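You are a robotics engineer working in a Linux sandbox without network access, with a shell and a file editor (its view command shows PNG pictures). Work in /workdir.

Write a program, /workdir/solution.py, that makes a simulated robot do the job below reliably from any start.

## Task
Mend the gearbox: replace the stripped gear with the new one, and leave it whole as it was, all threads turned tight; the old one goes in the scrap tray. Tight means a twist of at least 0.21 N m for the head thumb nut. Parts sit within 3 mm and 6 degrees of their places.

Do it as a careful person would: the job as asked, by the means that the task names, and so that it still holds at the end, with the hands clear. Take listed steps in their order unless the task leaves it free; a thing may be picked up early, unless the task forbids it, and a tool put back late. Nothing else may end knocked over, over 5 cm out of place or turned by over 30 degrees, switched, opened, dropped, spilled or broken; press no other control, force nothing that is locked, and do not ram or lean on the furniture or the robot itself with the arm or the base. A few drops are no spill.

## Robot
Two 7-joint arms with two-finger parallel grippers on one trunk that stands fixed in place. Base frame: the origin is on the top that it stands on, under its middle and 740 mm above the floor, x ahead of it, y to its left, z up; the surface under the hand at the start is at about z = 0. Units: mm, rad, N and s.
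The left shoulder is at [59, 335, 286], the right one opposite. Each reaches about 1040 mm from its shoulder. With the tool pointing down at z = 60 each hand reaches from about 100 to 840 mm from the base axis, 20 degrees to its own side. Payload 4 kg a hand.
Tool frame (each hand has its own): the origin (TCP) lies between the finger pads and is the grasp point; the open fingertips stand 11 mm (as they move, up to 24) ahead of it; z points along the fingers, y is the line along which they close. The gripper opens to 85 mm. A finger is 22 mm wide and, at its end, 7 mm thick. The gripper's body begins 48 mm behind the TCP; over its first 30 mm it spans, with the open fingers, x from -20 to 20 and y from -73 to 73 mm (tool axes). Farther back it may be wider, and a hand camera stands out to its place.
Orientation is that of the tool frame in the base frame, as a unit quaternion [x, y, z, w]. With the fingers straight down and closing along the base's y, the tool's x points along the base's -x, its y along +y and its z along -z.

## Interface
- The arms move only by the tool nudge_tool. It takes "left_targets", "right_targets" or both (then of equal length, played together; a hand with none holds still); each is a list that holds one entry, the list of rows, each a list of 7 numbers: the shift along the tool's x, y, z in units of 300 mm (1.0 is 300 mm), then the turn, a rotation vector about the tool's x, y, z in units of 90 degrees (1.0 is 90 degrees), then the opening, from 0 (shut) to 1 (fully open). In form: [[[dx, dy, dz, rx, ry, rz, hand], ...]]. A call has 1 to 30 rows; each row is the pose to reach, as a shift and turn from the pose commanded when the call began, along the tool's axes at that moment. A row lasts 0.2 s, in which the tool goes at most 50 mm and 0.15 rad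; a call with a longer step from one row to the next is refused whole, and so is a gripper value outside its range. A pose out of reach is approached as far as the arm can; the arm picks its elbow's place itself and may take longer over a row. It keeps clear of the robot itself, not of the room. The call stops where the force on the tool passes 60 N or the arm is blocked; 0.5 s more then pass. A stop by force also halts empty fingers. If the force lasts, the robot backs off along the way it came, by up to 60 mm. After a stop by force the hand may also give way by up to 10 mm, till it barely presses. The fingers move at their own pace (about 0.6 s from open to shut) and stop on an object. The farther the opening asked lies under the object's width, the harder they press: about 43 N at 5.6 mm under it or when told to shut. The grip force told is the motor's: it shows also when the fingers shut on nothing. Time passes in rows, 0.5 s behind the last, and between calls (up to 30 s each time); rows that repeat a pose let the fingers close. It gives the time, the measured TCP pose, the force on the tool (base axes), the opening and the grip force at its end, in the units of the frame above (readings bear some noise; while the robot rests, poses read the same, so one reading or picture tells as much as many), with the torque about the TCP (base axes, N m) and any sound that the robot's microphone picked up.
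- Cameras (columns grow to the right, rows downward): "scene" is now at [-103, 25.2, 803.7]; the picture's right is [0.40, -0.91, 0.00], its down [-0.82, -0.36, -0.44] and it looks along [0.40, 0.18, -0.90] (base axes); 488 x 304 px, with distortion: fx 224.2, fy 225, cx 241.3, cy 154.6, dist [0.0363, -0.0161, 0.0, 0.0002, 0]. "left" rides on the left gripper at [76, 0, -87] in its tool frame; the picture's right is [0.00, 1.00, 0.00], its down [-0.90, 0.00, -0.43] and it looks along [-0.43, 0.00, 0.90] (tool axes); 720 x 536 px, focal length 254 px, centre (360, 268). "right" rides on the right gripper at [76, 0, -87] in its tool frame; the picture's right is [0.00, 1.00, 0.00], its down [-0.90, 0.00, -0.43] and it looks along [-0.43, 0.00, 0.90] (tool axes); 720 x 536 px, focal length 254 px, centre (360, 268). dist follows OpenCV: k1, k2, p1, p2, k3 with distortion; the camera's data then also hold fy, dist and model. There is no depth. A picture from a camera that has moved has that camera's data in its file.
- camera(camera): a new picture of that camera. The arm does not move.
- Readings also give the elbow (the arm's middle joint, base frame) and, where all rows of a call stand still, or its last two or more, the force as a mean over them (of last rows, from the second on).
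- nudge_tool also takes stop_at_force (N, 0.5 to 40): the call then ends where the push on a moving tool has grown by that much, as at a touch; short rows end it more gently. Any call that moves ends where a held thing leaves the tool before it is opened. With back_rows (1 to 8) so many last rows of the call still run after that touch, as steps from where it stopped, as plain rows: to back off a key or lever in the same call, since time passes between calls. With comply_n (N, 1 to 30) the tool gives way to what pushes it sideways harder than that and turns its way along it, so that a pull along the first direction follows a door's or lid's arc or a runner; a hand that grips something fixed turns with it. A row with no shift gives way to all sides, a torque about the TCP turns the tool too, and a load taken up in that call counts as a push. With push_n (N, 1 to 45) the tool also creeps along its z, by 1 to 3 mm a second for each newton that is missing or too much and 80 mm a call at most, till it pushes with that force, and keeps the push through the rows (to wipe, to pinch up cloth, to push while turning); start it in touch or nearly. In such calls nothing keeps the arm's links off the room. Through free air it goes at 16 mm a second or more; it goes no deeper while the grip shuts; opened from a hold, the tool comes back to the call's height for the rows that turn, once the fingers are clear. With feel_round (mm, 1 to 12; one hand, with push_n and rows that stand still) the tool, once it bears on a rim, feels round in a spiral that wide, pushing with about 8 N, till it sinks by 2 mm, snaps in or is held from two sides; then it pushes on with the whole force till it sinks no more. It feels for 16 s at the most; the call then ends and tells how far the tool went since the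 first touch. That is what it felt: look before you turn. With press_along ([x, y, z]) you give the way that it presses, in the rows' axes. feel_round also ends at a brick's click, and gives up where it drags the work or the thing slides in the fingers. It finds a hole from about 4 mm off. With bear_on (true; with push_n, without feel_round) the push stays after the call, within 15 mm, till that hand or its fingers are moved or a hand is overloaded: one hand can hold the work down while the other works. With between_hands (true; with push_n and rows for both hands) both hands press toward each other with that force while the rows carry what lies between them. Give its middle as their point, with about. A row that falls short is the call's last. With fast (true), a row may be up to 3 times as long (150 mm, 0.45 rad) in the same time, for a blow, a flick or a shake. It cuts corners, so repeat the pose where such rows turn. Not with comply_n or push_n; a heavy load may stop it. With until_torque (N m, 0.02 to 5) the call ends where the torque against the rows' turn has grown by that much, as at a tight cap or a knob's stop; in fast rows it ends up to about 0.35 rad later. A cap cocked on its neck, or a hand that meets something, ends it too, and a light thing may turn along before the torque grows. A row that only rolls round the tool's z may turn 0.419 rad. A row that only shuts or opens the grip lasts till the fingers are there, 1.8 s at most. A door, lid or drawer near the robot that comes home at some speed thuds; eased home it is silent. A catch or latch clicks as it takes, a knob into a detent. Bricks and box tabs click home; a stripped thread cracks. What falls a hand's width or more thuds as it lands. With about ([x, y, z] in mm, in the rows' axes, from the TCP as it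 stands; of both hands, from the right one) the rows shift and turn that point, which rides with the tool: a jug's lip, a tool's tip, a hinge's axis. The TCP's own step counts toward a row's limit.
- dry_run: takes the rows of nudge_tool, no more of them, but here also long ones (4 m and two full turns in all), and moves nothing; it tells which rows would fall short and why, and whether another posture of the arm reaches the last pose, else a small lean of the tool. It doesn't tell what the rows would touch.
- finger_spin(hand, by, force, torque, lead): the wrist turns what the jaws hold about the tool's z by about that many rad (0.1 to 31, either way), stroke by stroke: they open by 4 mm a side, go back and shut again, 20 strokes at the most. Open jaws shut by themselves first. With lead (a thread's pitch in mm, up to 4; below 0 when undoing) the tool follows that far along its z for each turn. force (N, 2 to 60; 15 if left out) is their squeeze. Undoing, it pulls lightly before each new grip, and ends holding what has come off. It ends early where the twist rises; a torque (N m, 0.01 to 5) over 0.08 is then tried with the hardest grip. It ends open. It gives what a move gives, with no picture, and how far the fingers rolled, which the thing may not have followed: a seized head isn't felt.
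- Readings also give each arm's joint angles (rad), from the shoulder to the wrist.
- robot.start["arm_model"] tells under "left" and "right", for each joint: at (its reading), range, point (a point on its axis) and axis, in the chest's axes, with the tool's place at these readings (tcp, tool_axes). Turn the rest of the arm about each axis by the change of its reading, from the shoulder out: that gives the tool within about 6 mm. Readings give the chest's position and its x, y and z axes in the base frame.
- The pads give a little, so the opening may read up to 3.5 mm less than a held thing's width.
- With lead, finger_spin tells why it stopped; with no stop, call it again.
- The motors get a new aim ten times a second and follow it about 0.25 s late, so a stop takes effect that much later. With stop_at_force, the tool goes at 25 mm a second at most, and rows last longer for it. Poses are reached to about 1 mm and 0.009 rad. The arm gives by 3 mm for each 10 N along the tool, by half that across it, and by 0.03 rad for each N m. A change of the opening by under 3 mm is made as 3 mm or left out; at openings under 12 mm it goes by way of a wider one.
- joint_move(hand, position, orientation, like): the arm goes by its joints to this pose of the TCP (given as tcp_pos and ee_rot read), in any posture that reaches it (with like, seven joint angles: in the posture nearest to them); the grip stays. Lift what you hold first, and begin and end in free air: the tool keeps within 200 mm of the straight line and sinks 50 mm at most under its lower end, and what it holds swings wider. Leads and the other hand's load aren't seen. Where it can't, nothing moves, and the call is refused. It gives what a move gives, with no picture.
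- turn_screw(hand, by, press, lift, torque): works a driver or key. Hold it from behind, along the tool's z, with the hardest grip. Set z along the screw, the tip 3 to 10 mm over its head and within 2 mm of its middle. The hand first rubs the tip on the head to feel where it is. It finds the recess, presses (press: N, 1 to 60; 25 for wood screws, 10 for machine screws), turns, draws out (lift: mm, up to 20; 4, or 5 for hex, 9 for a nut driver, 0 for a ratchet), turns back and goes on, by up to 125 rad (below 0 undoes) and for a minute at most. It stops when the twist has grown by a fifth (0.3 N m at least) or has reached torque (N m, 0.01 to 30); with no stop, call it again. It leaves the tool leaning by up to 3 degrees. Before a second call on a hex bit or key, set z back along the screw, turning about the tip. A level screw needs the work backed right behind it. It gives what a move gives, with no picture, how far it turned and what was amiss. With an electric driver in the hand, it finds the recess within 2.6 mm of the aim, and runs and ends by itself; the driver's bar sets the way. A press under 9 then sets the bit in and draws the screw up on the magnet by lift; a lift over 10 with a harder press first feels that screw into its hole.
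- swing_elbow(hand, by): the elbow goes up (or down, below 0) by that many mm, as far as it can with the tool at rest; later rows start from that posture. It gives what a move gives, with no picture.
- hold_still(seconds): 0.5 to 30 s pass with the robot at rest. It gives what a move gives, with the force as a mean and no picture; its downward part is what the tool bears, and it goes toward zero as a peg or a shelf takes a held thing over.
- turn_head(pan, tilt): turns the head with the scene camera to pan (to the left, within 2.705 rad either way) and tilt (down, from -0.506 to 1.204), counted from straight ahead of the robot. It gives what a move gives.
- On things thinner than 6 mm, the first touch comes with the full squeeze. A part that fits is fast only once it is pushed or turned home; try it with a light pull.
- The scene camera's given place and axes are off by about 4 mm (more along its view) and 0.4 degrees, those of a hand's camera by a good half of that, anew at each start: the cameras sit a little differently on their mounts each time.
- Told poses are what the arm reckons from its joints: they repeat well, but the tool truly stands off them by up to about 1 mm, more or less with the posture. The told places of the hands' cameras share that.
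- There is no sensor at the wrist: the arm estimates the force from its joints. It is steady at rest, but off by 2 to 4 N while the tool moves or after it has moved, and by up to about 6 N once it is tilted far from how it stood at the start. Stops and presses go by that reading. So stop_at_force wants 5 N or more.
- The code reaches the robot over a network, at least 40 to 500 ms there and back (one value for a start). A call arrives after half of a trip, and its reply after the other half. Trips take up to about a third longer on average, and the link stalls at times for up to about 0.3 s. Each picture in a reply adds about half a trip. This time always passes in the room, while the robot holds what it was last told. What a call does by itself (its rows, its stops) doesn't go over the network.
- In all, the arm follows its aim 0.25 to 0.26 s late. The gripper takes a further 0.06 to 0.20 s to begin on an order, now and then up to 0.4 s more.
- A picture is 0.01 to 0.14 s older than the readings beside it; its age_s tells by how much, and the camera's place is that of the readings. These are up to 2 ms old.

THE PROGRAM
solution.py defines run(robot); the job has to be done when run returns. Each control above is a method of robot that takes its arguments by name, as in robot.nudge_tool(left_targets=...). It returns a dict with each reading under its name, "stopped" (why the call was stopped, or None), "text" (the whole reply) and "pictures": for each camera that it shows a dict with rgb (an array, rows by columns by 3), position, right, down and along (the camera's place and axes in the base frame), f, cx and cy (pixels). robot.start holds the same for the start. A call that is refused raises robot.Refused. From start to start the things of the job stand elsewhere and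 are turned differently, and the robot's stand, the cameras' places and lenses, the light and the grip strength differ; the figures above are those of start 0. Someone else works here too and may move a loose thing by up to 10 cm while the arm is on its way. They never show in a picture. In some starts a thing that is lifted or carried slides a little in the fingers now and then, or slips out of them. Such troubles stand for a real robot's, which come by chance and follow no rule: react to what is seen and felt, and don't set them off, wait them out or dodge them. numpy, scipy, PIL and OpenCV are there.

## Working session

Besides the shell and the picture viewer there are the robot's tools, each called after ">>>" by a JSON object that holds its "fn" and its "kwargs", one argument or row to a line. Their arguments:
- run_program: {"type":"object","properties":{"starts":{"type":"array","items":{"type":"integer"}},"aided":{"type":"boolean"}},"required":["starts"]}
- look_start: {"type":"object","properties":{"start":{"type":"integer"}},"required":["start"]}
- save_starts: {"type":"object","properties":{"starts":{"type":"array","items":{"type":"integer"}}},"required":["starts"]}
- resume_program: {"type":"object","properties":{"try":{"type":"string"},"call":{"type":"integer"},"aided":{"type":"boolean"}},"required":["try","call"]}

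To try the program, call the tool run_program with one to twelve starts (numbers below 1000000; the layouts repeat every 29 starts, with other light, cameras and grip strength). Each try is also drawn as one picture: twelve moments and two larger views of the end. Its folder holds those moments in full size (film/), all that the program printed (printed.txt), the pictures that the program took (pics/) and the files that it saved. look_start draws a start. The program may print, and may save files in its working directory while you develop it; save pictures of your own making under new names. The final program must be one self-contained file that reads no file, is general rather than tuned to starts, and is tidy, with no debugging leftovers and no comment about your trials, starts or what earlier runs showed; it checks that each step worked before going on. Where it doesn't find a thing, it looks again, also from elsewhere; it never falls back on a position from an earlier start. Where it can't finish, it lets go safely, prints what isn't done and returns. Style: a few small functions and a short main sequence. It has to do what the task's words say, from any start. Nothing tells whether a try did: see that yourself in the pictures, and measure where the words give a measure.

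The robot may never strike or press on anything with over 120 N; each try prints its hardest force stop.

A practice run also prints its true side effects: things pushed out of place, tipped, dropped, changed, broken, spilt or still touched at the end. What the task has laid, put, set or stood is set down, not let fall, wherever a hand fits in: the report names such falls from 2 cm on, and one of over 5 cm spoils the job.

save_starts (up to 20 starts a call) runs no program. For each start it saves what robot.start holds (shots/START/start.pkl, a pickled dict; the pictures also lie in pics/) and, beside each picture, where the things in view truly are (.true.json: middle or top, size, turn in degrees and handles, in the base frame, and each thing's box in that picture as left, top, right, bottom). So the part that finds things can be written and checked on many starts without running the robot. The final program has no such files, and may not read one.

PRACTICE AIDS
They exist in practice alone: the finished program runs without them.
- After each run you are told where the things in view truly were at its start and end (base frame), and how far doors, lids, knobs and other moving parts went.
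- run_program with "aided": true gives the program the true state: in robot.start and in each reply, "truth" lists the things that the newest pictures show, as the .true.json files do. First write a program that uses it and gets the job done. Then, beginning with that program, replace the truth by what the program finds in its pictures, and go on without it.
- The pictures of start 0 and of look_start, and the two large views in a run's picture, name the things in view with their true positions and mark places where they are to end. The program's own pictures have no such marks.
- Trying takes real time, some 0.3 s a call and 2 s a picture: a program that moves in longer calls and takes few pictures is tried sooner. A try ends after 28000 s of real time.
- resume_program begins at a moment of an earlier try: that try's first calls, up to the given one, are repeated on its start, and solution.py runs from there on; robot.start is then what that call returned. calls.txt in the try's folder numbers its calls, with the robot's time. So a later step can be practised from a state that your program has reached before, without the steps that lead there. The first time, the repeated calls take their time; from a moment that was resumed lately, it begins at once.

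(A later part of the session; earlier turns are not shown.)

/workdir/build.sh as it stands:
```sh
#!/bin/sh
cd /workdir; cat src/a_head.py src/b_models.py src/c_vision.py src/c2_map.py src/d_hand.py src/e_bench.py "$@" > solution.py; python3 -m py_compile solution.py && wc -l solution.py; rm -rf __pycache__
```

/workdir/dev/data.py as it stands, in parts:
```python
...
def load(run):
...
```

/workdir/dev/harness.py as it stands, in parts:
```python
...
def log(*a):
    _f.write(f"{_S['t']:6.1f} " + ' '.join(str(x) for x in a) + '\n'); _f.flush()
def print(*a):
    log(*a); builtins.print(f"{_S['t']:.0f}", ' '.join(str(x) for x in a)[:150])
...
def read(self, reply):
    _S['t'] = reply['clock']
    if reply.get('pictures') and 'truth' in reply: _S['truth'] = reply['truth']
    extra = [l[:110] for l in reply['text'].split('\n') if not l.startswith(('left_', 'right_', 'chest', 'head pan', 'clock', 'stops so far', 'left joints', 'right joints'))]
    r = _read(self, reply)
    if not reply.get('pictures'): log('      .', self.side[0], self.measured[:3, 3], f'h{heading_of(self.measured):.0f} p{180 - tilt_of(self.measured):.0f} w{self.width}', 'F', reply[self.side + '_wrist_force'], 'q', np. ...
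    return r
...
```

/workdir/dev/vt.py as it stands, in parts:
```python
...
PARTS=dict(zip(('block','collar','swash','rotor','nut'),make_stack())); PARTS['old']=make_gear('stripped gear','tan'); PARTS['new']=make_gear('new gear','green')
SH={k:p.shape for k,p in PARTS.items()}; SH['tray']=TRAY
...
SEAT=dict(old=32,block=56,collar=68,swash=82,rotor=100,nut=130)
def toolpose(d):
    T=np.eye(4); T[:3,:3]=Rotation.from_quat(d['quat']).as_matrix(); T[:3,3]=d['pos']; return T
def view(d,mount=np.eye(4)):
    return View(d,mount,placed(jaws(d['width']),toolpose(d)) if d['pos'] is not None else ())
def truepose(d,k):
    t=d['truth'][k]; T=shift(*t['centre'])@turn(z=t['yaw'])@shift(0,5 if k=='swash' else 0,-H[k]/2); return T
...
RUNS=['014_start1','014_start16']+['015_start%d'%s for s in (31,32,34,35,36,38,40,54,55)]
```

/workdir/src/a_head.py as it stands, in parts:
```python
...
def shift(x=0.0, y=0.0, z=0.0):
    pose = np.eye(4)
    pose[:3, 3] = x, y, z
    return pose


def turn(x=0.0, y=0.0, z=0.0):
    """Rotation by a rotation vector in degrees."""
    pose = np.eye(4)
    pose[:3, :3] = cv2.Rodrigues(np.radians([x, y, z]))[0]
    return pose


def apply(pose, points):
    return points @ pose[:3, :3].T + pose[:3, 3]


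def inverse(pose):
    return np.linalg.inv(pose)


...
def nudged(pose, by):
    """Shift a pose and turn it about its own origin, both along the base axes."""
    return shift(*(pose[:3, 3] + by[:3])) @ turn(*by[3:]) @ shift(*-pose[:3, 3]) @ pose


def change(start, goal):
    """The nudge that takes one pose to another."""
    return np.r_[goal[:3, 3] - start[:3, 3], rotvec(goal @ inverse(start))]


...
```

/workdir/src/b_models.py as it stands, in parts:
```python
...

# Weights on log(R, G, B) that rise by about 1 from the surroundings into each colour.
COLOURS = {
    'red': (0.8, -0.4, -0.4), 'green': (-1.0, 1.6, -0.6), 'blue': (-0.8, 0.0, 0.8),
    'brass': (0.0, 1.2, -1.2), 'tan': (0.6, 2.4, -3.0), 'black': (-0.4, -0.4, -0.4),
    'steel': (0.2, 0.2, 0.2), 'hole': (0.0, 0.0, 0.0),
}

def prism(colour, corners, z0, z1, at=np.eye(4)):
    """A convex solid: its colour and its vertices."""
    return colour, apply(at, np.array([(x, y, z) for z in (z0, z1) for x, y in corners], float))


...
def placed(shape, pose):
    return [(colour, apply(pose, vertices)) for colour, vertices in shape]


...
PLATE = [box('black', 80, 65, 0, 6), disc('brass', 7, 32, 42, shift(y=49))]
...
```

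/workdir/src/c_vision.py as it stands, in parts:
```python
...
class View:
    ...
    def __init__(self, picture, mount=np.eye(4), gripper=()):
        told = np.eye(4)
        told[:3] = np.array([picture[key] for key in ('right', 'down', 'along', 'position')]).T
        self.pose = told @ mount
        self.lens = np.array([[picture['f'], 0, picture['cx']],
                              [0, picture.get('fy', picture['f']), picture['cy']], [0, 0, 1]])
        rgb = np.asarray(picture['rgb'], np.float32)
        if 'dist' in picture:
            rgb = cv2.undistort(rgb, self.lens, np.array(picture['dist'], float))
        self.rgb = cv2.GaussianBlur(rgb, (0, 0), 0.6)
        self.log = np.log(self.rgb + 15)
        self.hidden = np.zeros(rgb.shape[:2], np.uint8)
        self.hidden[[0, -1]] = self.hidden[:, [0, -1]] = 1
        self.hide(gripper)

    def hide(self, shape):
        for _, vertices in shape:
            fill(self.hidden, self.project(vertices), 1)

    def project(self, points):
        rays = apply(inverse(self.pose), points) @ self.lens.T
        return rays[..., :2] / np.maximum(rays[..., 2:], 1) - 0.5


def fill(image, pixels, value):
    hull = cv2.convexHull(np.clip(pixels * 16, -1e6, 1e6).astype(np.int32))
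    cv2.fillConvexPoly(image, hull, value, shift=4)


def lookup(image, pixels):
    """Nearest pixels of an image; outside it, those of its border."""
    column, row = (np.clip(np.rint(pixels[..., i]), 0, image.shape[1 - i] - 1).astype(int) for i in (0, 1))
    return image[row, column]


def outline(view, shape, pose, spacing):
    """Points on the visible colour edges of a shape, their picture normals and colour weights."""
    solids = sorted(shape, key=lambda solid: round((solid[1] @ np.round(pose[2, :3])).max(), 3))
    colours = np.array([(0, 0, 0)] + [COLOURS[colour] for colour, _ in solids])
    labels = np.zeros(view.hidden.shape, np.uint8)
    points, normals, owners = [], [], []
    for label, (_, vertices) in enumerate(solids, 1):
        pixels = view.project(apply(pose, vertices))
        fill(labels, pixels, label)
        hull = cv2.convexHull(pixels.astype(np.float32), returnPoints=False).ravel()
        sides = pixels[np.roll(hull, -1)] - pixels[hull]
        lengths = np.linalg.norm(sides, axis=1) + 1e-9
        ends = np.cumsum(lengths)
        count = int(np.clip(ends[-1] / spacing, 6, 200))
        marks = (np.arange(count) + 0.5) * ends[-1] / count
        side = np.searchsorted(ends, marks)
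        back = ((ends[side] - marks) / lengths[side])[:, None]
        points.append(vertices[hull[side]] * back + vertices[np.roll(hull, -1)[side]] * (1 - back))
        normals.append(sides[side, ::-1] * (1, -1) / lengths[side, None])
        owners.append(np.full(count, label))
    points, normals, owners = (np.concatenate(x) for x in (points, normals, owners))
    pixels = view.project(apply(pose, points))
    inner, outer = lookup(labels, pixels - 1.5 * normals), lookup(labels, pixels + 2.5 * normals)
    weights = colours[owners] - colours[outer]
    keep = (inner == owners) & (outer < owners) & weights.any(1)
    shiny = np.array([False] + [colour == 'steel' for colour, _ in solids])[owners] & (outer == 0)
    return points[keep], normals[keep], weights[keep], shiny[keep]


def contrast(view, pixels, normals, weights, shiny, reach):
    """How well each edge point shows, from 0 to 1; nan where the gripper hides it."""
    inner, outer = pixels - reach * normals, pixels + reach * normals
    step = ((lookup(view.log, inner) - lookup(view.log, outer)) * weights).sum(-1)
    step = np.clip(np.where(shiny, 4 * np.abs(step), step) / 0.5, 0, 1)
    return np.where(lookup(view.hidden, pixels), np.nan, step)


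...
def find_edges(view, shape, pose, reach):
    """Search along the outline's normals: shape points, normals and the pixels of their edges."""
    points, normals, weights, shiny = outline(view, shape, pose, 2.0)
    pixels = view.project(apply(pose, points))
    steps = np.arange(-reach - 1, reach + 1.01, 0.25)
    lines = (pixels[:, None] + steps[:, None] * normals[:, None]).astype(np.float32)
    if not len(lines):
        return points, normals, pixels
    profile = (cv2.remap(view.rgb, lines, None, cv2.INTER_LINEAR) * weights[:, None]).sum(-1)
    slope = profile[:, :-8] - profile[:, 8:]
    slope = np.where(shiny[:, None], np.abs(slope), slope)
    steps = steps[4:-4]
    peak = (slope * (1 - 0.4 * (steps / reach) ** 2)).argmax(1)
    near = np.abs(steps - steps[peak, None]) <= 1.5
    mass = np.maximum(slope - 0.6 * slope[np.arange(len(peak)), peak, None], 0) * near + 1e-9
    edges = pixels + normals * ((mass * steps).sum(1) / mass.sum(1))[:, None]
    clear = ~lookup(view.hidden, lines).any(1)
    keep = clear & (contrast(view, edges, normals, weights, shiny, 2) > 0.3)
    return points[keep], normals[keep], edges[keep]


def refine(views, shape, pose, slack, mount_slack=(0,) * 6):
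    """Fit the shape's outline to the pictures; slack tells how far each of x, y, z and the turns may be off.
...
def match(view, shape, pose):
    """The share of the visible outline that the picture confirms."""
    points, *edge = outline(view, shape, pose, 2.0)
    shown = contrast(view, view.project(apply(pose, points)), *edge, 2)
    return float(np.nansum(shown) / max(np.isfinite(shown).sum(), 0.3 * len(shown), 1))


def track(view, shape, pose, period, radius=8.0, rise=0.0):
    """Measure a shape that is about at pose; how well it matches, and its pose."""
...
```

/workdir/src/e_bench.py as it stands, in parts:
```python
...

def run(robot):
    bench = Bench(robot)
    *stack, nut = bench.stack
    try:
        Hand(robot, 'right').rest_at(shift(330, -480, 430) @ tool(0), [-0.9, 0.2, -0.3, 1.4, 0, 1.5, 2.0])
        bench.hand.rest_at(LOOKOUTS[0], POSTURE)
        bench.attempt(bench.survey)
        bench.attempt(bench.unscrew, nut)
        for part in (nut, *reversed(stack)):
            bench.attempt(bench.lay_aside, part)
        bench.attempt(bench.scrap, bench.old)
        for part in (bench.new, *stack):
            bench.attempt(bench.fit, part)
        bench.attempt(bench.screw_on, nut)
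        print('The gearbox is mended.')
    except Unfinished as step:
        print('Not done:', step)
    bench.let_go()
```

>>> {"fn": "run_program", "kwargs": {
  "starts": [33,37,39],
  "aided": true
}}

```text
start 33: the program ran to its end; ended at 23 s after 4 calls; force stops 0; side effects: none; picture: runs/018_start33/film.png
truly, at the start (base frame, mm): new gear middle [167.0, 193.0, 12.0], turned 156.0 degrees; bearing block middle [315.0, -90.0, 62.0], turned -90.0 degrees; swash plate middle [310.0, -90.0, 91.0], turned -90.0 degrees; rotor head middle [315.0, -90.0, 115.0], turned -90.0 degrees; head thumb nut middle [315.0, -90.0, 136.0], turned -90.0 degrees; stripped gear middle [315.0, -90.0, 44.0], turned -90.0 degrees; scrap tray top [315.0, 352.0, 4.0], turned -87.0 degrees; tail rotor middle [620.0, 124.0, 541.0], turned to -0.0 degrees (shut 0.0, open 360.0); leaflet middle [527.0, 138.0, 133.0], turned -86.0 degrees; scrap tray middle [315.0, 352.0, 13.0], turned -87.0 degrees
truly, at the end (base frame, mm): new gear middle [167.0, 193.0, 12.0], turned 156.0 degrees; bearing block middle [315.0, -90.0, 62.0], turned -90.0 degrees; swash plate middle [310.0, -90.0, 91.0], turned -90.0 degrees; rotor head middle [315.0, -90.0, 115.0], turned -90.0 degrees; head thumb nut middle [315.0, -90.0, 136.0], turned -90.0 degrees; stripped gear middle [315.0, -90.0, 44.0], turned -90.0 degrees; scrap tray top [315.0, 352.0, 4.0], turned -87.0 degrees; blue tool box lid middle [623.0, -445.0, 270.0], turned to -0.0 degrees (shut 0.0, open 100.0); leaflet middle [527.0, 138.0, 133.0], turned -86.0 degrees; scrap tray middle [315.0, 352.0, 13.0], turned -87.0 degrees; folded orange t-shirt middle [320.0, -473.0, 31.0], turned -89.0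 degrees; folded orange t-shirt middle [328.0, -468.0, 10.0], turned -91.0 degrees; blue tool box middle [631.0, -448.0, 115.0], turned 65.0 degrees
truly, parts that move: tail rotor turns from 0 (shut) to 360 (open) degrees: -0 at the start, -0 to -0 on the way, -0 at the end; blue tool box lid turns from 0 (shut) to 100 (open) degrees: -0 at the start, -0 to -0 on the way, -0 at the end
g
    _S['bench'] = self; log(name.upper(), *(x.name for x in a if isinstance(x, Thing))); r = f(self, *a, **k)
                                                                                             ~^^^^^^^^^^^^^^^
  File "solution.py", line 584, in survey
    views.append(self.look())
                 ~~~~~~~~~^^
  File "solution.py", line 930, in look
    v = _look(self); h = self.hand
  File "solution.py", line 576, in look
    picture = self.hand.read(self.robot.camera(camera='left'))['pictures']['left']
              ~~~~~~~~~~~~~~^^^^^^^^^^^^^^^^^^^^^^^^^^^^^^^^^^
  File "solution.py", line 921, in read
    _S['t'] = reply['clock']
              ~~~~~^^^^^^^^^
KeyError: 'clock'

start 37: the program ran to its end; ended at 8 s after 4 calls; force stops 0; side effects: none; picture: runs/018_start37/film.png
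truly, at the start (base frame, mm): new gear middle [234.0, 67.0, 12.0], turned 27.0 degrees; bearing block middle [265.0, -140.0, 62.0], turned -90.0 degrees; swash plate middle [260.0, -140.0, 91.0], turned -90.0 degrees; rotor head middle [265.0, -140.0, 115.0], turned -90.0 degrees; head thumb nut middle [265.0, -140.0, 136.0], turned -90.0 degrees; stripped gear middle [265.0, -140.0, 44.0], turned -90.0 degrees; scrap tray top [257.0, 293.0, 4.0], turned -110.0 degrees; leaflet middle [544.0, -92.0, 133.0], turned -96.0 degrees; scrap tray middle [257.0, 293.0, 13.0], turned -110.0 degrees; blue tool box lid middle [573.0, -495.0, 270.0], turned to -0.0 degrees (shut 0.0, open 100.0)
truly, at the end (base frame, mm): new gear middle [234.0, 67.0, 12.0], turned 27.0 degrees; bearing block middle [265.0, -140.0, 62.0], turned -90.0 degrees; swash plate middle [260.0, -140.0, 91.0], turned -90.0 degrees; rotor head middle [265.0, -140.0, 115.0], turned -90.0 degrees; head thumb nut middle [265.0, -140.0, 136.0], turned -90.0 degrees; stripped gear middle [265.0, -140.0, 44.0], turned -90.0 degrees; scrap tray top [257.0, 293.0, 4.0], turned -110.0 degrees; blue tool box lid middle [573.0, -495.0, 270.0], turned to -0.0 degrees (shut 0.0, open 100.0); scrap tray middle [257.0, 293.0, 13.0], turned -110.0 degrees; folded orange t-shirt middle [270.0, -523.0, 31.0], turned -89.0 degrees; blue tool box middle [581.0, -498.0, 115.0], turned 65.0 degrees; folded orange t-shirt middle [278.0, -518.0, 10.0], turned -91.0 degrees
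truly, parts that move: blue tool box lid turns from 0 (shut) to 100 (open) degrees: -0 at the start, -0 to -0 on the way, -0 at the end
g
    _S['bench'] = self; log(name.upper(), *(x.name for x in a if isinstance(x, Thing))); r = f(self, *a, **k)
                                                                                             ~^^^^^^^^^^^^^^^
  File "solution.py", line 584, in survey
    views.append(self.look())
                 ~~~~~~~~~^^
  File "solution.py", line 930, in look
    v = _look(self); h = self.hand
  File "solution.py", line 576, in look
    picture = self.hand.read(self.robot.camera(camera='left'))['pictures']['left']
              ~~~~~~~~~~~~~~^^^^^^^^^^^^^^^^^^^^^^^^^^^^^^^^^^
  File "solution.py", line 921, in read
    _S['t'] = reply['clock']
              ~~~~~^^^^^^^^^
KeyError: 'clock'

start 39: the program ran to its end; ended at 10 s after 4 calls; force stops 0; side effects: none; picture: runs/018_start39/film.png
truly, at the start (base frame, mm): new gear middle [245.0, 86.0, 12.0], turned 96.0 degrees; bearing block middle [315.0, -90.0, 62.0], turned -90.0 degrees; swash plate middle [310.0, -90.0, 91.0], turned -90.0 degrees; rotor head middle [315.0, -90.0, 115.0], turned -90.0 degrees; head thumb nut middle [315.0, -90.0, 136.0], turned -90.0 degrees; stripped gear middle [315.0, -90.0, 44.0], turned -90.0 degrees; scrap tray top [299.0, 307.0, 4.0], turned 41.0 degrees; tail rotor middle [620.0, 124.0, 541.0], turned to -0.0 degrees (shut 0.0, open 360.0); leaflet middle [530.0, -13.0, 133.0], turned -84.0 degrees; scrap tray middle [299.0, 307.0, 13.0], turned 41.0 degrees; blue tool box lid middle [623.0, -445.0, 270.0], turned to -0.0 degrees (shut 0.0, open 100.0)
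truly, at the end (base frame, mm): new gear middle [245.0, 86.0, 12.0], turned 96.0 degrees; bearing block middle [315.0, -90.0, 62.0], turned -90.0 degrees; swash plate middle [310.0, -90.0, 91.0], turned -90.0 degrees; rotor head middle [315.0, -90.0, 115.0], turned -90.0 degrees; head thumb nut middle [315.0, -90.0, 136.0], turned -90.0 degrees; stripped gear middle [315.0, -90.0, 44.0], turned -90.0 degrees; scrap tray top [299.0, 307.0, 4.0], turned 41.0 degrees; blue tool box lid middle [623.0, -445.0, 270.0], turned to -0.0 degrees (shut 0.0, open 100.0); scrap tray middle [299.0, 307.0, 13.0], turned 41.0 degrees; tail rotor middle [620.0, 124.0, 541.0], turned to -0.0 degrees (shut 0.0, open 360.0); folded orange t-shirt middle [320.0, -473.0, 31.0], turned -89.0 degrees; leaflet middle [530.0, -13.0, 133.0], turned -84.0 degrees; folded orange t-shirt middle [328.0, -468.0, 10.0], turned -91.0 degrees; blue tool box middle [631.0, -448.0, 115.0], turned 65.0 degrees
truly, parts that move: tail rotor turns from 0 (shut) to 360 (open) degrees: -0 at the start, -0 to -0 on the way, -0 at the end; blue tool box lid turns from 0 (shut) to 100 (open) degrees: -0 at the start, -0 to -0 on the way, -0 at the end
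g
    _S['bench'] = self; log(name.upper(), *(x.name for x in a if isinstance(x, Thing))); r = f(self, *a, **k)
                                                                                             ~^^^^^^^^^^^^^^^
  File "solution.py", line 584, in survey
    views.append(self.look())
                 ~~~~~~~~~^^
  File "solution.py", line 930, in look
    v = _look(self); h = self.hand
  File "solution.py", line 576, in look
    picture = self.hand.read(self.robot.camera(camera='left'))['pictures']['left']
              ~~~~~~~~~~~~~~^^^^^^^^^^^^^^^^^^^^^^^^^^^^^^^^^^
  File "solution.py", line 921, in read
    _S['t'] = reply['clock']
              ~~~~~^^^^^^^^^
KeyError: 'clock'
```

```bash
cd /workdir; cat > /tmp/v.py <<'E'
exec(open('/workdir/dev/vt.py').read())
for r in RUNS[:4]:
    D=load(r); C=[inverse(toolpose(d))@view(d).pose for d in D if d['pos'] is not None]
    e=np.array([change(C[0],c) for c in C]); print(C[0][:3,3],e.std(0),np.abs(e-e.mean(0)).max(0))
E
python3 /tmp/v.py
python3 - <<'E'
s=open('/workdir/src/e_bench.py').read()
s=s.replace("self.hand.read(self.robot.camera(camera='left'))['pictures']['left']","self.robot.camera(camera='left')['pictures']['left']")
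open('/workdir/src/e_bench.py','w').write(s)
s=open('/workdir/dev/harness.py').read()
s=s.replace("    if reply.get('pictures') and 'truth' in reply: _S['truth'] = reply['truth']\n","")
s=s.replace("def run(robot):\n    t0 = time.time()\n","""class _Robot:
    def __init__(self, robot): self._r = robot
    def __getattr__(self, n): return getattr(self._r, n)
    def camera(self, **k):
        r = self._r.camera(**k); _S['truth'] = r.get('truth', []); return r
def run(robot):
    t0 = time.time(); robot = _Robot(robot)
""")
open('/workdir/dev/harness.py','w').write(s)
E
./build.sh dev/harness.py
```

```text
[ 76.77  -0.61 -86.99] [0.4  0.36 0.3  0.05 0.07 0.06] [1.32 1.53 1.41 0.21 0.23 0.2 ]
[ 75.8   -0.68 -87.46] [0.25 0.26 0.23 0.07 0.08 0.05] [0.76 0.75 0.79 0.22 0.2  0.13]
[ 76.74   0.61 -87.19] [0.33 0.26 0.28 0.07 0.07 0.06] [1.1  0.87 0.78 0.24 0.19 0.18]
[ 76.57   0.5  -87.25] [0.28 0.36 0.27 0.06 0.06 0.05] [0.83 1.25 0.73 0.17 0.15 0.12]
968 solution.py
```

>>> {"fn": "run_program", "kwargs": {
  "starts": [33],
  "aided": true
}}

```text
start 33: the program ran to its end; ended at 488 s after 146 calls; force stops 0; side effects: none; picture: runs/019_start33/film.png
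truly, at the start (base frame, mm): new gear middle [167.0, 193.0, 12.0], turned 156.0 degrees; bearing block middle [315.0, -90.0, 62.0], turned -90.0 degrees; swash plate middle [310.0, -90.0, 91.0], turned -90.0 degrees; rotor head middle [315.0, -90.0, 115.0], turned -90.0 degrees; head thumb nut middle [315.0, -90.0, 136.0], turned -90.0 degrees; stripped gear middle [315.0, -90.0, 44.0], turned -90.0 degrees; scrap tray top [315.0, 352.0, 4.0], turned -87.0 degrees; tail rotor middle [620.0, 124.0, 541.0], turned to -0.0 degrees (shut 0.0, open 360.0); leaflet middle [527.0, 138.0, 133.0], turned -86.0 degrees; scrap tray middle [315.0, 352.0, 13.0], turned -87.0 degrees
truly, at the end (base frame, mm): new gear middle [167.0, 193.0, 12.0], turned 156.0 degrees; bearing block middle [422.0, -253.0, 6.0], turned -90.0 degrees; shaft collar middle [133.0, -215.0, 7.0], turned -90.0 degrees; swash plate middle [332.0, -276.0, 9.0], turned -90.0 degrees; rotor head middle [205.0, -203.0, 15.0], turned -85.0 degrees; head thumb nut middle [266.0, -239.0, 7.0], turned 69.0 degrees; stripped gear middle [316.0, 356.0, 16.0], turned -86.0 degrees; scrap tray top [315.0, 352.0, 4.0], turned -87.0 degrees; blue tool box lid middle [623.0, -445.0, 270.0], turned to -0.0 degrees (shut 0.0, open 100.0); leaflet middle [527.0, 138.0, 133.0], turned -86.0 degrees; scrap tray middle [315.0, 352.0, 13.0], turned -87.0 degrees; folded orange t-shirt middle [320.0, -473.0, 31.0], turned -89.0 degrees; folded orange t-shirt middle [328.0, -468.0, 10.0], turned -91.0 degrees; blue tool box middle [631.0, -448.0, 115.0], turned 65.0 degrees
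truly, parts that move: tail rotor turns from 0 (shut) to 360 (open) degrees: -0 at the start, -0 to -0 on the way, -0 at the end; blue tool box lid turns from 0 (shut) to 100 (open) degrees: -0 at the start, -0 to -0 on the way, -0 at the end
441 Setback: the stripped gear is not where it was put
468 Setback: no pose of the hand is clear and in reach
475 Setback: no pose of the hand is clear and in reach
478 Setback: no pose of the hand is clear and in reach
481 Setback: no pose of the hand is clear and in reach
484 Setback: no pose of the hand is clear and in reach
484 Not done: scrap
```

```bash
cd /workdir; grep -v "  \. l" runs/019_start33/verbose.txt | cut -c1-170 | head -120; tail -1 runs/019_start33/verbose.txt
```

```text
   6.7       . r [ 329.6 -480.5  429.6] h-0 p0 w85.2 F [-0.3, 0.7, 0.6] q [-1.7  0.5 -1.9  1.5  0.5  1.8  3. ] 
  21.9 SURVEY
  22.8     track #0 0.81 [317.3 -84.7   0. ] y-90.1 t0
  22.8     track #0 1.00 [170.1 196.6   0. ] y0.0 t0
  22.8     track #0 0.99 [316.8 356.    0. ] y2.9 t0
  27.9     track #1 0.88 [315.7 -85.2   0. ] y-90.0 t0
  27.9     track #1 0.97 [167.6 197.7   0. ] y0.0 t0
  27.9     track #1 0.15 [ 70.8 244.3   0. ] y66.8 t0
  32.6     track #2 0.93 [315.6 -86.    0. ] y-89.8 t0
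  32.6     track #2 0.00 [361.1 120.5   0. ] y0.0 t0
  32.6     track #2 0.45 [ 368.6 -432.2    0. ] y-0.7 t0
  36.9     track #3 0.89 [316.  -87.3   0. ] y-89.8 t0
  36.9     track #3 0.82 [316.  -87.3   0. ] y90.1 t0
  48.3    box [315.2 -90.1   0. ] y-90.1 t0 mount [ 1.2 -1.9 -4.4  0.4 -0.1  0.2]
  48.3 UNSCREW thumb nut
  55.6     track #7 0.84 [315.5 -90.7 132. ] y-90.1 t0
  55.6    see thumb nut True [315.5 -90.7 132. ] y-90.1 t0 true [315.0, -90.0, 136.0] -90.0 tilt 0 ERR [ 0.5 -0.7  2.5] 0.0
 262.7 LAY_ASIDE thumb nut
 262.7 TAKE thumb nut
 277.1 LOWER thumb nut
 280.3    lower -> 1.8
 283.3     track #8 0.89 [ 265.8 -238.4    0. ] y90.0 t0
 283.3    see thumb nut True [ 265.8 -238.4    0. ] y90.0 t0 true [266.0, -239.0, 7.0] 69.0 tilt 0 ERR [-0.2  0.6 -0.5] -0.0
 283.3 LAY_ASIDE rotor head
 283.3 TAKE rotor head
 289.1     track #9 0.99 [315.1 -89.7 101.8] y-90.0 t0
 289.1    see rotor head True [315.1 -89.7 101.8] y-90.0 t0 true [315.0, -90.0, 115.0] -90.0 tilt 0 ERR [0.1 0.3 1.8] -0.0
 305.1 LOWER rotor head
 308.2    lower -> 1.3
 311.2     track #10 0.96 [ 205.5 -203.3    0. ] y-85.2 t0
 311.2    see rotor head True [ 205.5 -203.3    0. ] y-85.2 t0 true [205.0, -203.0, 15.0] -85.0 tilt 0 ERR [ 0.5 -0.3 -0. ] -0.2
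 311.2 LAY_ASIDE swash plate
 311.2 TAKE swash plate
 318.8     track #11 0.91 [315.3 -90.   83.8] y-90.0 t0
 318.8    see swash plate True [315.3 -90.   83.8] y-90.0 t0 true [310.0, -90.0, 91.0] -90.0 tilt 0 ERR [ 0.3 -0.   1.8] -0.0
 334.0 LOWER swash plate
 337.3    lower -> 0.1
 340.5     track #12 0.97 [ 336.8 -275.9    0. ] y-89.5 t0
 340.5    see swash plate True [ 336.8 -275.9    0. ] y-89.5 t0 true [332.0, -276.0, 9.0] -90.0 tilt 0 ERR [-0.2  0.   0. ] 0.5
 340.5 LAY_ASIDE shaft collar
 340.5 TAKE shaft collar
 348.2     track #13 0.70 [315.2 -89.8  72. ] y-90.1 t0
 348.2    see shaft collar True [315.2 -89.8  72. ] y-90.1 t0 true [315.0, -90.0, 75.0] -90.0 tilt 0 ERR [0.2 0.2 4. ] 0.0
 364.6 LOWER shaft collar
 367.8    lower -> -0.0
 370.8     track #14 1.00 [ 132.9 -214.9    0. ] y-90.1 t0
 370.8    see shaft collar True [ 132.9 -214.9    0. ] y-90.1 t0 true [133.0, -215.0, 7.0] -90.0 tilt 0 ERR [-0.1  0.1  0. ] 0.0
 370.8 LAY_ASIDE bearing block
 370.8 TAKE bearing block
 379.2     track #15 0.96 [315.  -90.3  57.7] y-90.0 t0
 379.2    see bearing block True [315.  -90.3  57.7] y-90.0 t0 true [315.0, -90.0, 62.0] -90.0 tilt 0 ERR [ 0.  -0.3  1.7] -0.0
 397.9 LOWER bearing block
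 401.2    lower -> -0.1
 404.4     track #16 1.00 [ 422.1 -252.5    0. ] y-90.0 t0
 404.4    see bearing block True [ 422.1 -252.5    0. ] y-90.0 t0 true [422.0, -253.0, 6.0] -90.0 tilt 0 ERR [0.1 0.5 0. ] 0.0
 404.4 SCRAP stripped gear
 404.4 TAKE stripped gear
 412.5     track #17 0.70 [315.  -89.8  32.3] y-90.1 t0
 412.5    see stripped gear True [315.  -89.8  32.3] y-90.1 t0 true [315.0, -90.0, 44.0] -90.0 tilt 0 ERR [ 0.   0.2 -0.2] 0.0
 434.5     track #18 1.00 [315.7 351.4   0. ] y2.6 t0
 434.5    see scrap tray True [315.7 351.4   0. ] y2.6 t0 true [315.0, 352.0, 13.0] -87.0 tilt 0 ERR [ 0.7 -0.6  0. ] -0.4
 434.5 LOWER stripped gear
 438.0    lower -> -0.3
 441.1     track #19 0.45 [316.7 356.5   4. ] y-90.0 t0
 441.1    see stripped gear False [316.7 355.6   4. ] y-90.0 t0 true [316.0, 356.0, 16.0] -86.0 tilt 0 ERR [ 0.7 -0.4 -0.5] 0.0
 441.1 Setback: the stripped gear is not where it was put
 441.1 LET_GO
 448.1 SCRAP stripped gear
 448.1 TAKE stripped gear
 448.1 SEARCH stripped gear
 452.8     track #20 0.00 [188.8 442.1   0. ] y-90.0 t0
 452.8     track #20 0.40 [340.3 378.8  27. ] y63.7 t180
 452.8    see stripped gear False [316.7 355.6   4. ] y-90.0 t0 true [316.0, 356.0, 16.0] -86.0 tilt 0 ERR [ 0.7 -0.4 -0.5] 0.0
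 457.2     track #21 0.24 [347.4 436.4   0. ] y-90.0 t0
 457.2     track #21 0.34 [339.3 384.1  27. ] y-83.9 t180
 457.2    see stripped gear False [316.7 355.6   4. ] y-90.0 t0 true [316.0, 356.0, 16.0] -86.0 tilt 0 ERR [ 0.7 -0.4 -0.5] 0.0
 462.8     track #22 0.27 [269.4 441.   29. ] y-90.0 t0
 462.8     track #22 0.35 [270.6 435.7  48.1] y83.0 t180
 462.8    see stripped gear False [316.7 355.6   4. ] y-90.0 t0 true [316.0, 356.0, 16.0] -86.0 tilt 0 ERR [ 0.7 -0.4 -0.5] 0.0
 467.9     track #23 0.06 [140.1 252.3   0. ] y-90.0 t0
 467.9     track #23 0.88 [171.2 185.6  32. ] y92.5 t180
 467.9    see stripped gear True [171.2 185.6  32. ] y92.5 t180 true [316.0, 356.0, 16.0] -86.0 tilt 0 ERR [-144.8 -170.4    4.5] 0.0
 467.9 Setback: no pose of the hand is clear and in reach
 467.9 LET_GO
 475.2 SCRAP stripped gear
 475.2 TAKE stripped gear
 475.2 Setback: no pose of the hand is clear and in reach
 475.2 LET_GO
 478.4 SCRAP stripped gear
 478.4 TAKE stripped gear
 478.4 Setback: no pose of the hand is clear and in reach
 478.4 LET_GO
 481.4 SCRAP stripped gear
 481.4 TAKE stripped gear
 481.4 Setback: no pose of the hand is clear and in reach
 481.4 LET_GO
 484.5 SCRAP stripped gear
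 484.5 TAKE stripped gear
 484.5 Setback: no pose of the hand is clear and in reach
 484.5 Not done: scrap
 484.5 LET_GO
 487.5 wall 597.2629919052124
 487.5 wall 597.2629919052124
```

View /workdir/runs/019_start33/film.png

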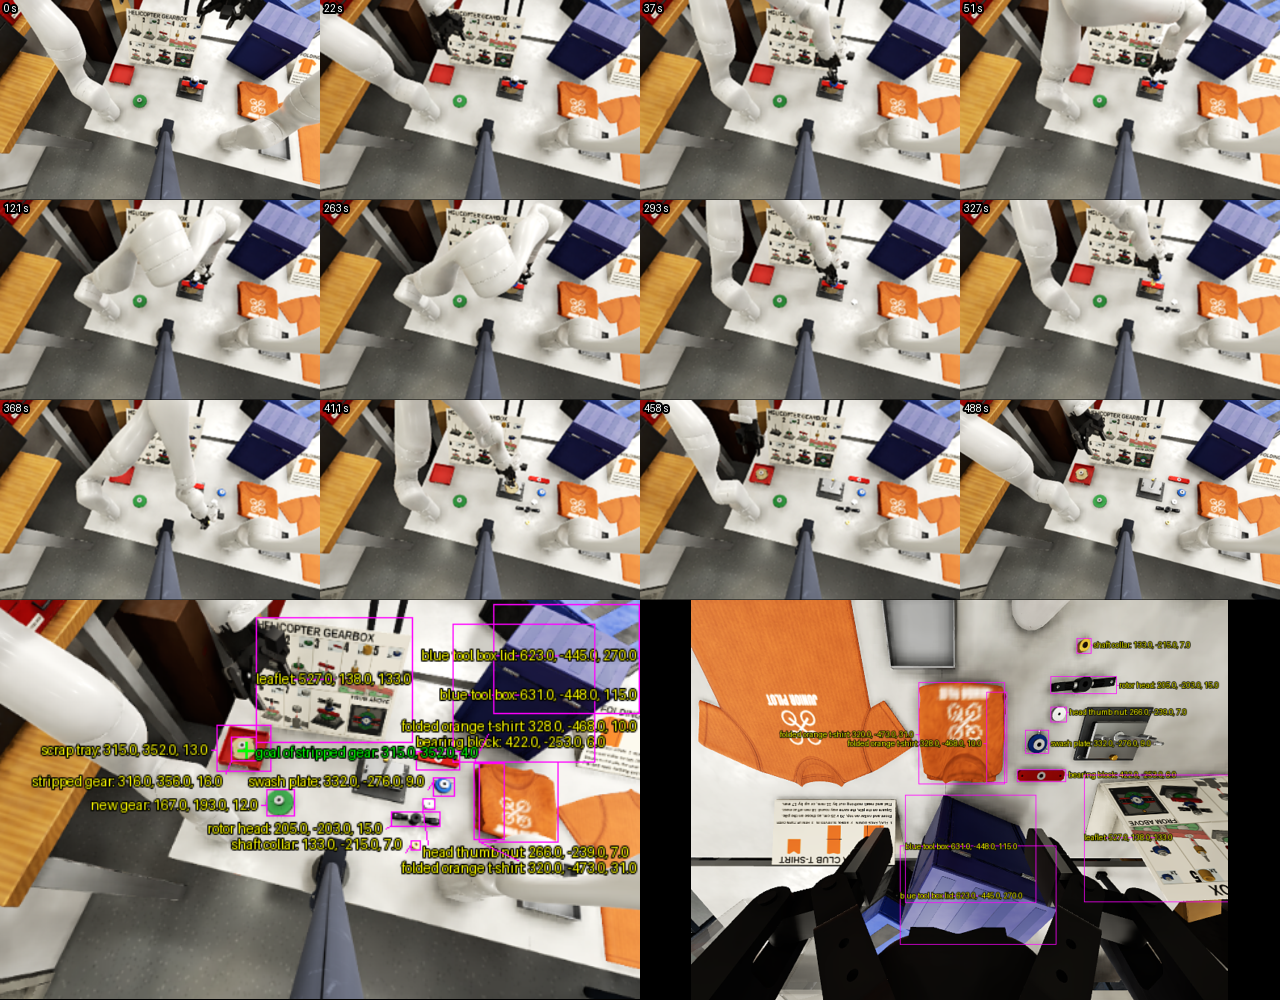

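```bash
cd /workdir; cat > /tmp/t8.py <<'E'
exec(open('/workdir/dev/vt.py').read())
import collections
cal=pickle.load(open('/tmp/cal.pkl','rb'))
S=collections.defaultdict(list); W=[]
for r in RUNS:
    D=load(r); T,mount=cal[r]; ws=[]
    for d in D[1:]:
        v=view(d,mount); px=v.log[::4,::4][v.hidden[::4,::4]==0]; b=px.mean(1)
        white=np.median(px[(b>np.percentile(b,60))&(b<np.percentile(b,90))],0); ws.append(white)
        if d['tag'] not in('near','over','left','mounted','above','over tray'): continue
        k=d['name']
        if k not in d['truth'] or k=='tray' : continue
        P=truepose(d,k)
        for col in set(c for c,_ in SH[k]):
            if col=='hole': continue
            sh=SH[k]; p,n,w,s=outline(v,sh,P,2); sel=np.abs(w-np.array(COLOURS[col])).sum(1)<1e-6
            q=v.project(apply(P,p))-2.5*n; sel&=lookup(v.hidden,q)==0
            if sel.sum()>10: S[k,col].append(lookup(v.log,q[sel])-white)
    ws=np.array(ws); print(r,'white',ws.mean(0),'sd',ws.std(0),'tint sd',(ws-ws.mean(1)[:,None]).std(0))
for k,v in S.items():
    v=np.concatenate(v); m=v.mean(1); c=v-m[:,None]
    print(k,len(v),'bright',np.percentile(m,[5,50,95]),'chroma5',np.percentile(c,5,0),'50',np.percentile(c,50,0),'95',np.percentile(c,95,0))
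E
python3 /tmp/t8.py
```

```text
014_start1 white [5.44 5.48 5.48] sd [0.04 0.04 0.04] tint sd [0. 0. 0.]
014_start16 white [5.37 5.41 5.42] sd [0.04 0.04 0.04] tint sd [0. 0. 0.]
015_start31 white [5.34 5.3  5.27] sd [0.05 0.05 0.05] tint sd [0. 0. 0.]
015_start32 white [5.51 5.5  5.48] sd [0.04 0.04 0.04] tint sd [0. 0. 0.]
015_start34 white [5.32 5.31 5.28] sd [0.06 0.06 0.06] tint sd [0. 0. 0.]
015_start35 white [5.53 5.52 5.49] sd [0.04 0.04 0.05] tint sd [0.   0.   0.01]
015_start36 white [5.4  5.38 5.35] sd [0.05 0.05 0.05] tint sd [0. 0. 0.]
015_start38 white [5.38 5.43 5.48] sd [0.05 0.05 0.05] tint sd [0. 0. 0.]
015_start40 white [5.36 5.35 5.35] sd [0.05 0.05 0.05] tint sd [0. 0. 0.]
015_start54 white [5.42 5.37 5.36] sd [0.06 0.06 0.05] tint sd [0. 0. 0.]
015_start55 white [5.47 5.45 5.45] sd [0.05 0.05 0.05] tint sd [0. 0. 0.]
('nut', 'steel') 3092 bright [-0.88 -0.3   0.21] chroma5 [-0.03 -0.02 -0.02] 50 [-0.01 -0.    0.02] 95 [0.02 0.01 0.04]
('rotor', 'black') 15749 bright [-2.57 -2.22 -1.07] chroma5 [-0.16 -0.14 -0.04] 50 [-0.02 -0.02  0.04] 95 [0.09 0.01 0.25]
('rotor', 'steel') 1020 bright [-0.7  -0.35  0.01] chroma5 [-0.04 -0.03 -0.02] 50 [-0.01 -0.01  0.02] 95 [0.04 0.   0.05]
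('swash', 'blue') 6313 bright [-1.82 -1.44 -1.05] chroma5 [-0.99 -0.31  0.51] 50 [-0.82 -0.06  0.87] 95 [-0.24  0.05  0.95]
('swash', 'steel') 3215 bright [-1.07 -0.05  0.2 ] chroma5 [-0.07 -0.05 -0.04] 50 [-0.01 -0.    0.01] 95 [0.05 0.02 0.07]
('collar', 'brass') 3473 bright [-1.27 -0.56 -0.35] chroma5 [ 0.1  -0.   -0.85] 50 [ 0.45  0.24 -0.69] 95 [ 0.59  0.28 -0.09]
('block', 'red') 13463 bright [-1.96 -1.34 -0.76] chroma5 [ 0.56 -0.62 -0.76] 50 [ 1.14 -0.51 -0.63] 95 [ 1.35 -0.26 -0.29]
('old', 'tan') 3977 bright [-1.08 -0.24 -0.06] chroma5 [ 0.07 -0.03 -0.3 ] 50 [ 0.13  0.04 -0.18] 95 [ 0.3   0.06 -0.09]
('new', 'green') 5399 bright [-0.88 -0.65 -0.41] chroma5 [-0.39  0.22 -0.15] 50 [-0.33  0.44 -0.11] 95 [-0.14  0.51 -0.06]
```

```bash
cd /workdir; mkdir -p old; cp src/b_models.py old/b1.py; cp src/c_vision.py old/c1.py; cat > /tmp/t9.py <<'E'
import sys
exec(open('/workdir/dev/vt.py').read())
if len(sys.argv)>1:
    exec(open('/workdir/old/b1.py').read()); exec(open('/workdir/old/c1.py').read())
import collections
GB=PLATE+sum([placed(SH[k],shift(z=SEAT[k])) for k in SEAT],[])
S=collections.defaultdict(list); t0=time.time()
for r in RUNS:
    D=load(r); M=np.array(D[3]['truth']['nut']['centre'][:2]); T0=shift(*M,0)@turn(z=-90)
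    V=[view(D[i]) for i in (3,4,5,6)]
    s,T=track(V[0],GB,shift(3,-3)@T0,360); s2,_=track(V[0],GB,T@turn(z=180),360)
    T,mount=refine(V,GB,T,(5,5,5,0,0,3),(2,2,3,.3,.3,.3))
    S['cal',''].append([*change(T0,T)[[0,1,2,5]],min(match(v,GB,T) for v in V)]); S['flip',''].append([0,0,0,0,s-s2])
    for d in D:
        k=d['name']
        if d['tag'] in('near','left','mounted','above') and k in d['truth']:
            P=truepose(d,k); v=view(d,mount); per=PARTS[k].period
            where='hand' if d['tag']=='above' else 'mast' if P[2,3]>20 else 'tray' if k=='old' else 'table'
            if where=='mast': P[:2,3]=M
            s,Q=track(v,SH[k],nudged(P,[2,-2,0,0,0,3*bool(per)]),per,rise=3)
            S[k,where].append([*change(P,Q)[[0,1,2,5]],s])
for k in sorted(S):
    v=np.array(S[k]); print(f'{k[0]:7}{k[1]:6}',len(v),'mean',v.mean(0),'sd',v.std(0)[:4],'max',np.abs(v).max(0)[:4],'min match %.2f'%v[:,4].min())
print(time.time()-t0)
E
python3 - <<'E'
s=open('/workdir/src/b_models.py').read()
i=s.index('# Weights on'); j=s.index('def prism')
s=s[:i]+'''# How each colour differs from the white table in log(R, G, B), brightness aside.
TINTS = {'red': (1.14, -0.51, -0.63), 'green': (-0.33, 0.44, -0.11), 'blue': (-0.82, -0.06, 0.88),
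         'brass': (0.45, 0.24, -0.69), 'tan': (0.13, 0.04, -0.17)}
COLOURS = [*TINTS, 'black', 'steel', 'hole']


'''+s[j:]
open('/workdir/src/b_models.py','w').write(s)
s=open('/workdir/src/c_vision.py').read()
s=s.replace('''        self.hide(gripper)

''','''        self.hide(gripper)
        self.colours = likeness(self.log, self.hidden == 0)

''')
s=s.replace('''def fill(image''','''def likeness(log, seen):
    """A layer for each colour: from 0 to 1 for the tints and black, the brightness for steel."""
    sample = log[seen][::7]
    light = sample.mean(1)
    log = log - np.median(sample[light > np.percentile(light, 75)], 0)
    light = log.mean(2)
    tint = log - light[..., None]
    strength = np.linalg.norm(tint, axis=2) + 0.01
    layers = []
    for colour in TINTS.values():
        size = math.hypot(*colour)
        along = tint @ np.float32(colour) / size
        layers.append(np.clip(along / size / 0.6, 0, 1) * np.clip((along / strength - 0.7) / 0.12, 0, 1))
    return np.dstack([*layers, np.clip(-light / 1.2 - 0.3 - strength, 0, 1), 1.2 * light])


def fill(image''')
s=s.replace('''    colours = np.array([(0, 0, 0)] + [COLOURS[colour] for colour, _ in solids])
''','''    colours = np.eye(len(COLOURS), dtype=np.float32)[[-1] + [COLOURS.index(colour) for colour, _ in solids], :-1]
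''')
s=s.replace('''    keep = (inner == owners) & (outer < owners) & weights.any(1)
    shiny = np.array([False] + [colour == 'steel' for colour, _ in solids])[owners] & (outer == 0)
''','''    weights[weights[:, :-1].any(1), -1] = 0
    keep = (inner == owners) & (outer < owners) & weights.any(1)
    shiny = weights[:, -1] > 0
''')
s=s.replace('''    step = ((lookup(view.log, inner) - lookup(view.log, outer)) * weights).sum(-1)
    step = np.clip(np.where(shiny, 4 * np.abs(step), step) / 0.5, 0, 1)
''','''    step = ((lookup(view.colours, inner) - lookup(view.colours, outer)) * weights).sum(-1)
    step = np.clip(np.where(shiny, 4 * np.abs(step), 1.3 * step), 0, 1)
''')
s=s.replace("cv2.remap(view.rgb, lines, None, cv2.INTER_LINEAR)","cv2.remap(view.colours, lines, None, cv2.INTER_LINEAR)")
open('/workdir/src/c_vision.py','w').write(s)
E
(python3 /tmp/t9.py old > /tmp/o1.txt &  python3 /tmp/t9.py > /tmp/o2.txt; wait); cat /tmp/o1.txt /tmp/o2.txt
```

```text
block  hand   11 mean [ 0.14 -0.48  0.37  0.13  0.99] sd [0.53 0.75 0.87 0.16] max [1.3  1.33 1.66 0.38] min match 0.98
block  mast   22 mean [ 0.14 -0.89  0.44  0.08  0.99] sd [0.52 0.68 0.79 0.17] max [1.22 2.08 1.9  0.34] min match 0.96
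block  table  23 mean [-0.12 -0.49  0.06  0.15  1.  ] sd [0.64 0.69 0.73 0.2 ] max [1.3  1.61 1.45 0.64] min match 1.00
cal           11 mean [-0.06 -0.23 -0.53  0.1   0.88] sd [0.47 0.38 0.64 0.16] max [0.84 0.73 1.55 0.31] min match 0.87
collar hand   11 mean [-0.11 -0.01 -0.22  0.    0.97] sd [0.61 0.45 1.11 0.  ] max [1.29 0.92 2.3  0.  ] min match 0.94
collar mast   22 mean [ 0.01 -0.28  2.85  0.    0.69] sd [0.52 0.53 1.61 0.  ] max [1.27 1.23 5.54 0.  ] min match 0.55
collar table  22 mean [-0.06 -0.16 -3.71 -0.    1.  ] sd [0.57 0.58 1.11 0.  ] max [1.09 1.12 5.7  0.  ] min match 0.99
flip          11 mean [0.   0.   0.   0.   0.07] sd [0. 0. 0. 0.] max [0. 0. 0. 0.] min match 0.06
new    hand   11 mean [ 0.05 -0.39 -0.24 -0.    0.91] sd [0.62 0.51 0.83 0.  ] max [1.26 1.07 1.82 0.  ] min match 0.87
new    mast   11 mean [-0.23 -0.51  2.51 -0.    0.95] sd [0.6  0.73 1.21 0.  ] max [0.91 2.02 4.26 0.  ] min match 0.93
new    table  11 mean [-0.06 -0.33 -0.3  -0.    1.  ] sd [0.5  0.48 0.7  0.  ] max [1.07 1.   1.25 0.  ] min match 1.00
nut    hand   12 mean [-0.05 -0.4   0.49  0.    0.93] sd [0.56 0.57 1.05 0.  ] max [1.14 1.14 2.44 0.  ] min match 0.82
nut    table  22 mean [-0.18  0.32 -1.81  0.    0.84] sd [0.6  1.91 3.34 0.  ] max [1.34 3.88 9.67 0.  ] min match 0.57
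old    mast   11 mean [-0.03 -0.28 -1.26  0.    0.77] sd [0.4  0.52 1.31 0.  ] max [0.72 0.98 3.82 0.  ] min match 0.72
old    tray   11 mean [ 0.17 -0.17 -3.4  -0.    0.46] sd [0.57 0.53 1.12 0.  ] max [1.21 1.11 5.41 0.  ] min match 0.43
rotor  hand   11 mean [-0.02 -0.43 -0.54  0.13  0.95] sd [0.56 0.45 0.74 0.15] max [1.13 1.08 1.84 0.44] min match 0.94
rotor  mast   22 mean [ 0.13 -0.44 -1.35  0.14  0.99] sd [0.53 0.58 0.98 0.17] max [1.44 1.47 2.88 0.45] min match 0.97
rotor  table  22 mean [ 0.   -0.55 -0.91  0.11  0.98] sd [0.57 0.65 0.79 0.16] max [1.12 1.35 2.42 0.41] min match 0.96
swash  hand   11 mean [ 0.09 -0.44  0.08  0.22  0.93] sd [0.41 0.56 0.84 0.31] max [0.97 1.18 1.29 0.81] min match 0.90
swash  mast   22 mean [-0.02 -0.56  0.28  0.15  0.93] sd [0.41 0.54 1.   0.24] max [0.8  1.53 2.17 0.69] min match 0.90
swash  table  23 mean [-0.2  -0.46 -0.38  0.25  0.98] sd [0.63 0.75 1.12 0.31] max [2.17 2.21 3.93 1.05] min match 0.96
25.261598587036133
block  hand   11 mean [ 0.24 -0.7   1.18 -0.1   0.97] sd [0.57 0.74 1.07 0.23] max [1.55 1.65 2.81 0.6 ] min match 0.95
block  mast   22 mean [ 0.09 -1.18  2.31 -0.02  0.97] sd [0.54 0.73 1.25 0.15] max [1.21 2.34 4.64 0.29] min match 0.92
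block  table  23 mean [-0.11 -0.73  1.11  0.14  1.  ] sd [0.66 0.71 0.83 0.18] max [1.29 1.84 2.39 0.67] min match 1.00
cal           11 mean [-0.03 -0.2  -1.14  0.06  0.8 ] sd [0.46 0.39 0.66 0.13] max [0.81 0.69 2.15 0.26] min match 0.74
collar hand   11 mean [-0.03 -0.73  6.34  0.    0.68] sd [0.58 0.48 1.86 0.  ] max [1.1  1.31 9.34 0.  ] min match 0.66
collar mast   22 mean [ 0.09 -0.23  8.3   0.    0.6 ] sd [0.53 0.9  3.64 0.  ] max [ 1.1   1.78 13.98  0.  ] min match 0.48
collar table  22 mean [-0.03 -0.77  2.36 -0.    0.82] sd [0.6  0.61 0.92 0.  ] max [1.23 1.9  4.04 0.  ] min match 0.72
flip          11 mean [0.   0.   0.   0.   0.07] sd [0. 0. 0. 0.] max [0. 0. 0. 0.] min match 0.07
new    hand   11 mean [ 0.09 -1.07  2.16 -0.    0.82] sd [0.7  0.5  0.78 0.  ] max [1.45 1.78 3.33 0.  ] min match 0.79
new    mast   11 mean [-0.56 -0.6  10.27 -0.    0.95] sd [0.65 0.79 1.42 0.  ] max [ 1.17  2.27 12.11  0.  ] min match 0.93
new    table  11 mean [-0.39 -0.48  2.23 -0.    1.  ] sd [0.53 0.6  0.99 0.  ] max [1.15 1.26 4.28 0.  ] min match 0.99
nut    hand   12 mean [-0.01 -1.63  1.61  0.    0.94] sd [0.6  0.77 1.24 0.  ] max [1.16 2.85 4.23 0.  ] min match 0.83
nut    table  22 mean [-0.16  0.5  -2.35  0.    0.85] sd [0.63 2.5  4.01 0.  ] max [ 1.44  5.68 10.64  0.  ] min match 0.58
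old    mast   11 mean [ 0.08 -0.39 -0.07  0.    0.67] sd [0.42 0.58 1.75 0.  ] max [0.9  1.13 3.76 0.  ] min match 0.60
old    tray   11 mean [-1.22 -0.66  5.12 -0.    0.6 ] sd [0.67 0.68 1.89 0.  ] max [2.53 1.62 8.21 0.  ] min match 0.47
rotor  hand   11 mean [ 0.03 -0.56 -0.49  0.11  0.89] sd [0.56 0.43 0.74 0.13] max [1.09 1.08 1.7  0.37] min match 0.85
rotor  mast   22 mean [ 0.08 -0.54 -2.32  0.04  0.96] sd [0.54 0.51 0.74 0.16] max [1.31 1.43 3.71 0.41] min match 0.94
rotor  table  22 mean [ 0.02 -0.65 -0.86  0.08  0.91] sd [0.59 0.64 0.84 0.13] max [1.21 1.5  2.52 0.34] min match 0.85
swash  hand   11 mean [ 0.07 -0.67 -0.56  0.35  0.87] sd [0.42 0.58 0.8  0.31] max [0.9  1.47 1.65 0.84] min match 0.82
swash  mast   22 mean [ 0.01 -0.74  0.86  0.15  0.93] sd [0.43 0.59 2.53 0.24] max [0.8  1.82 5.47 0.61] min match 0.91
swash  table  23 mean [-0.11 -0.8   0.69  0.33  0.98] sd [0.68 0.77 0.9  0.33] max [2.43 2.74 2.   1.36] min match 0.96
36.10725450515747
```

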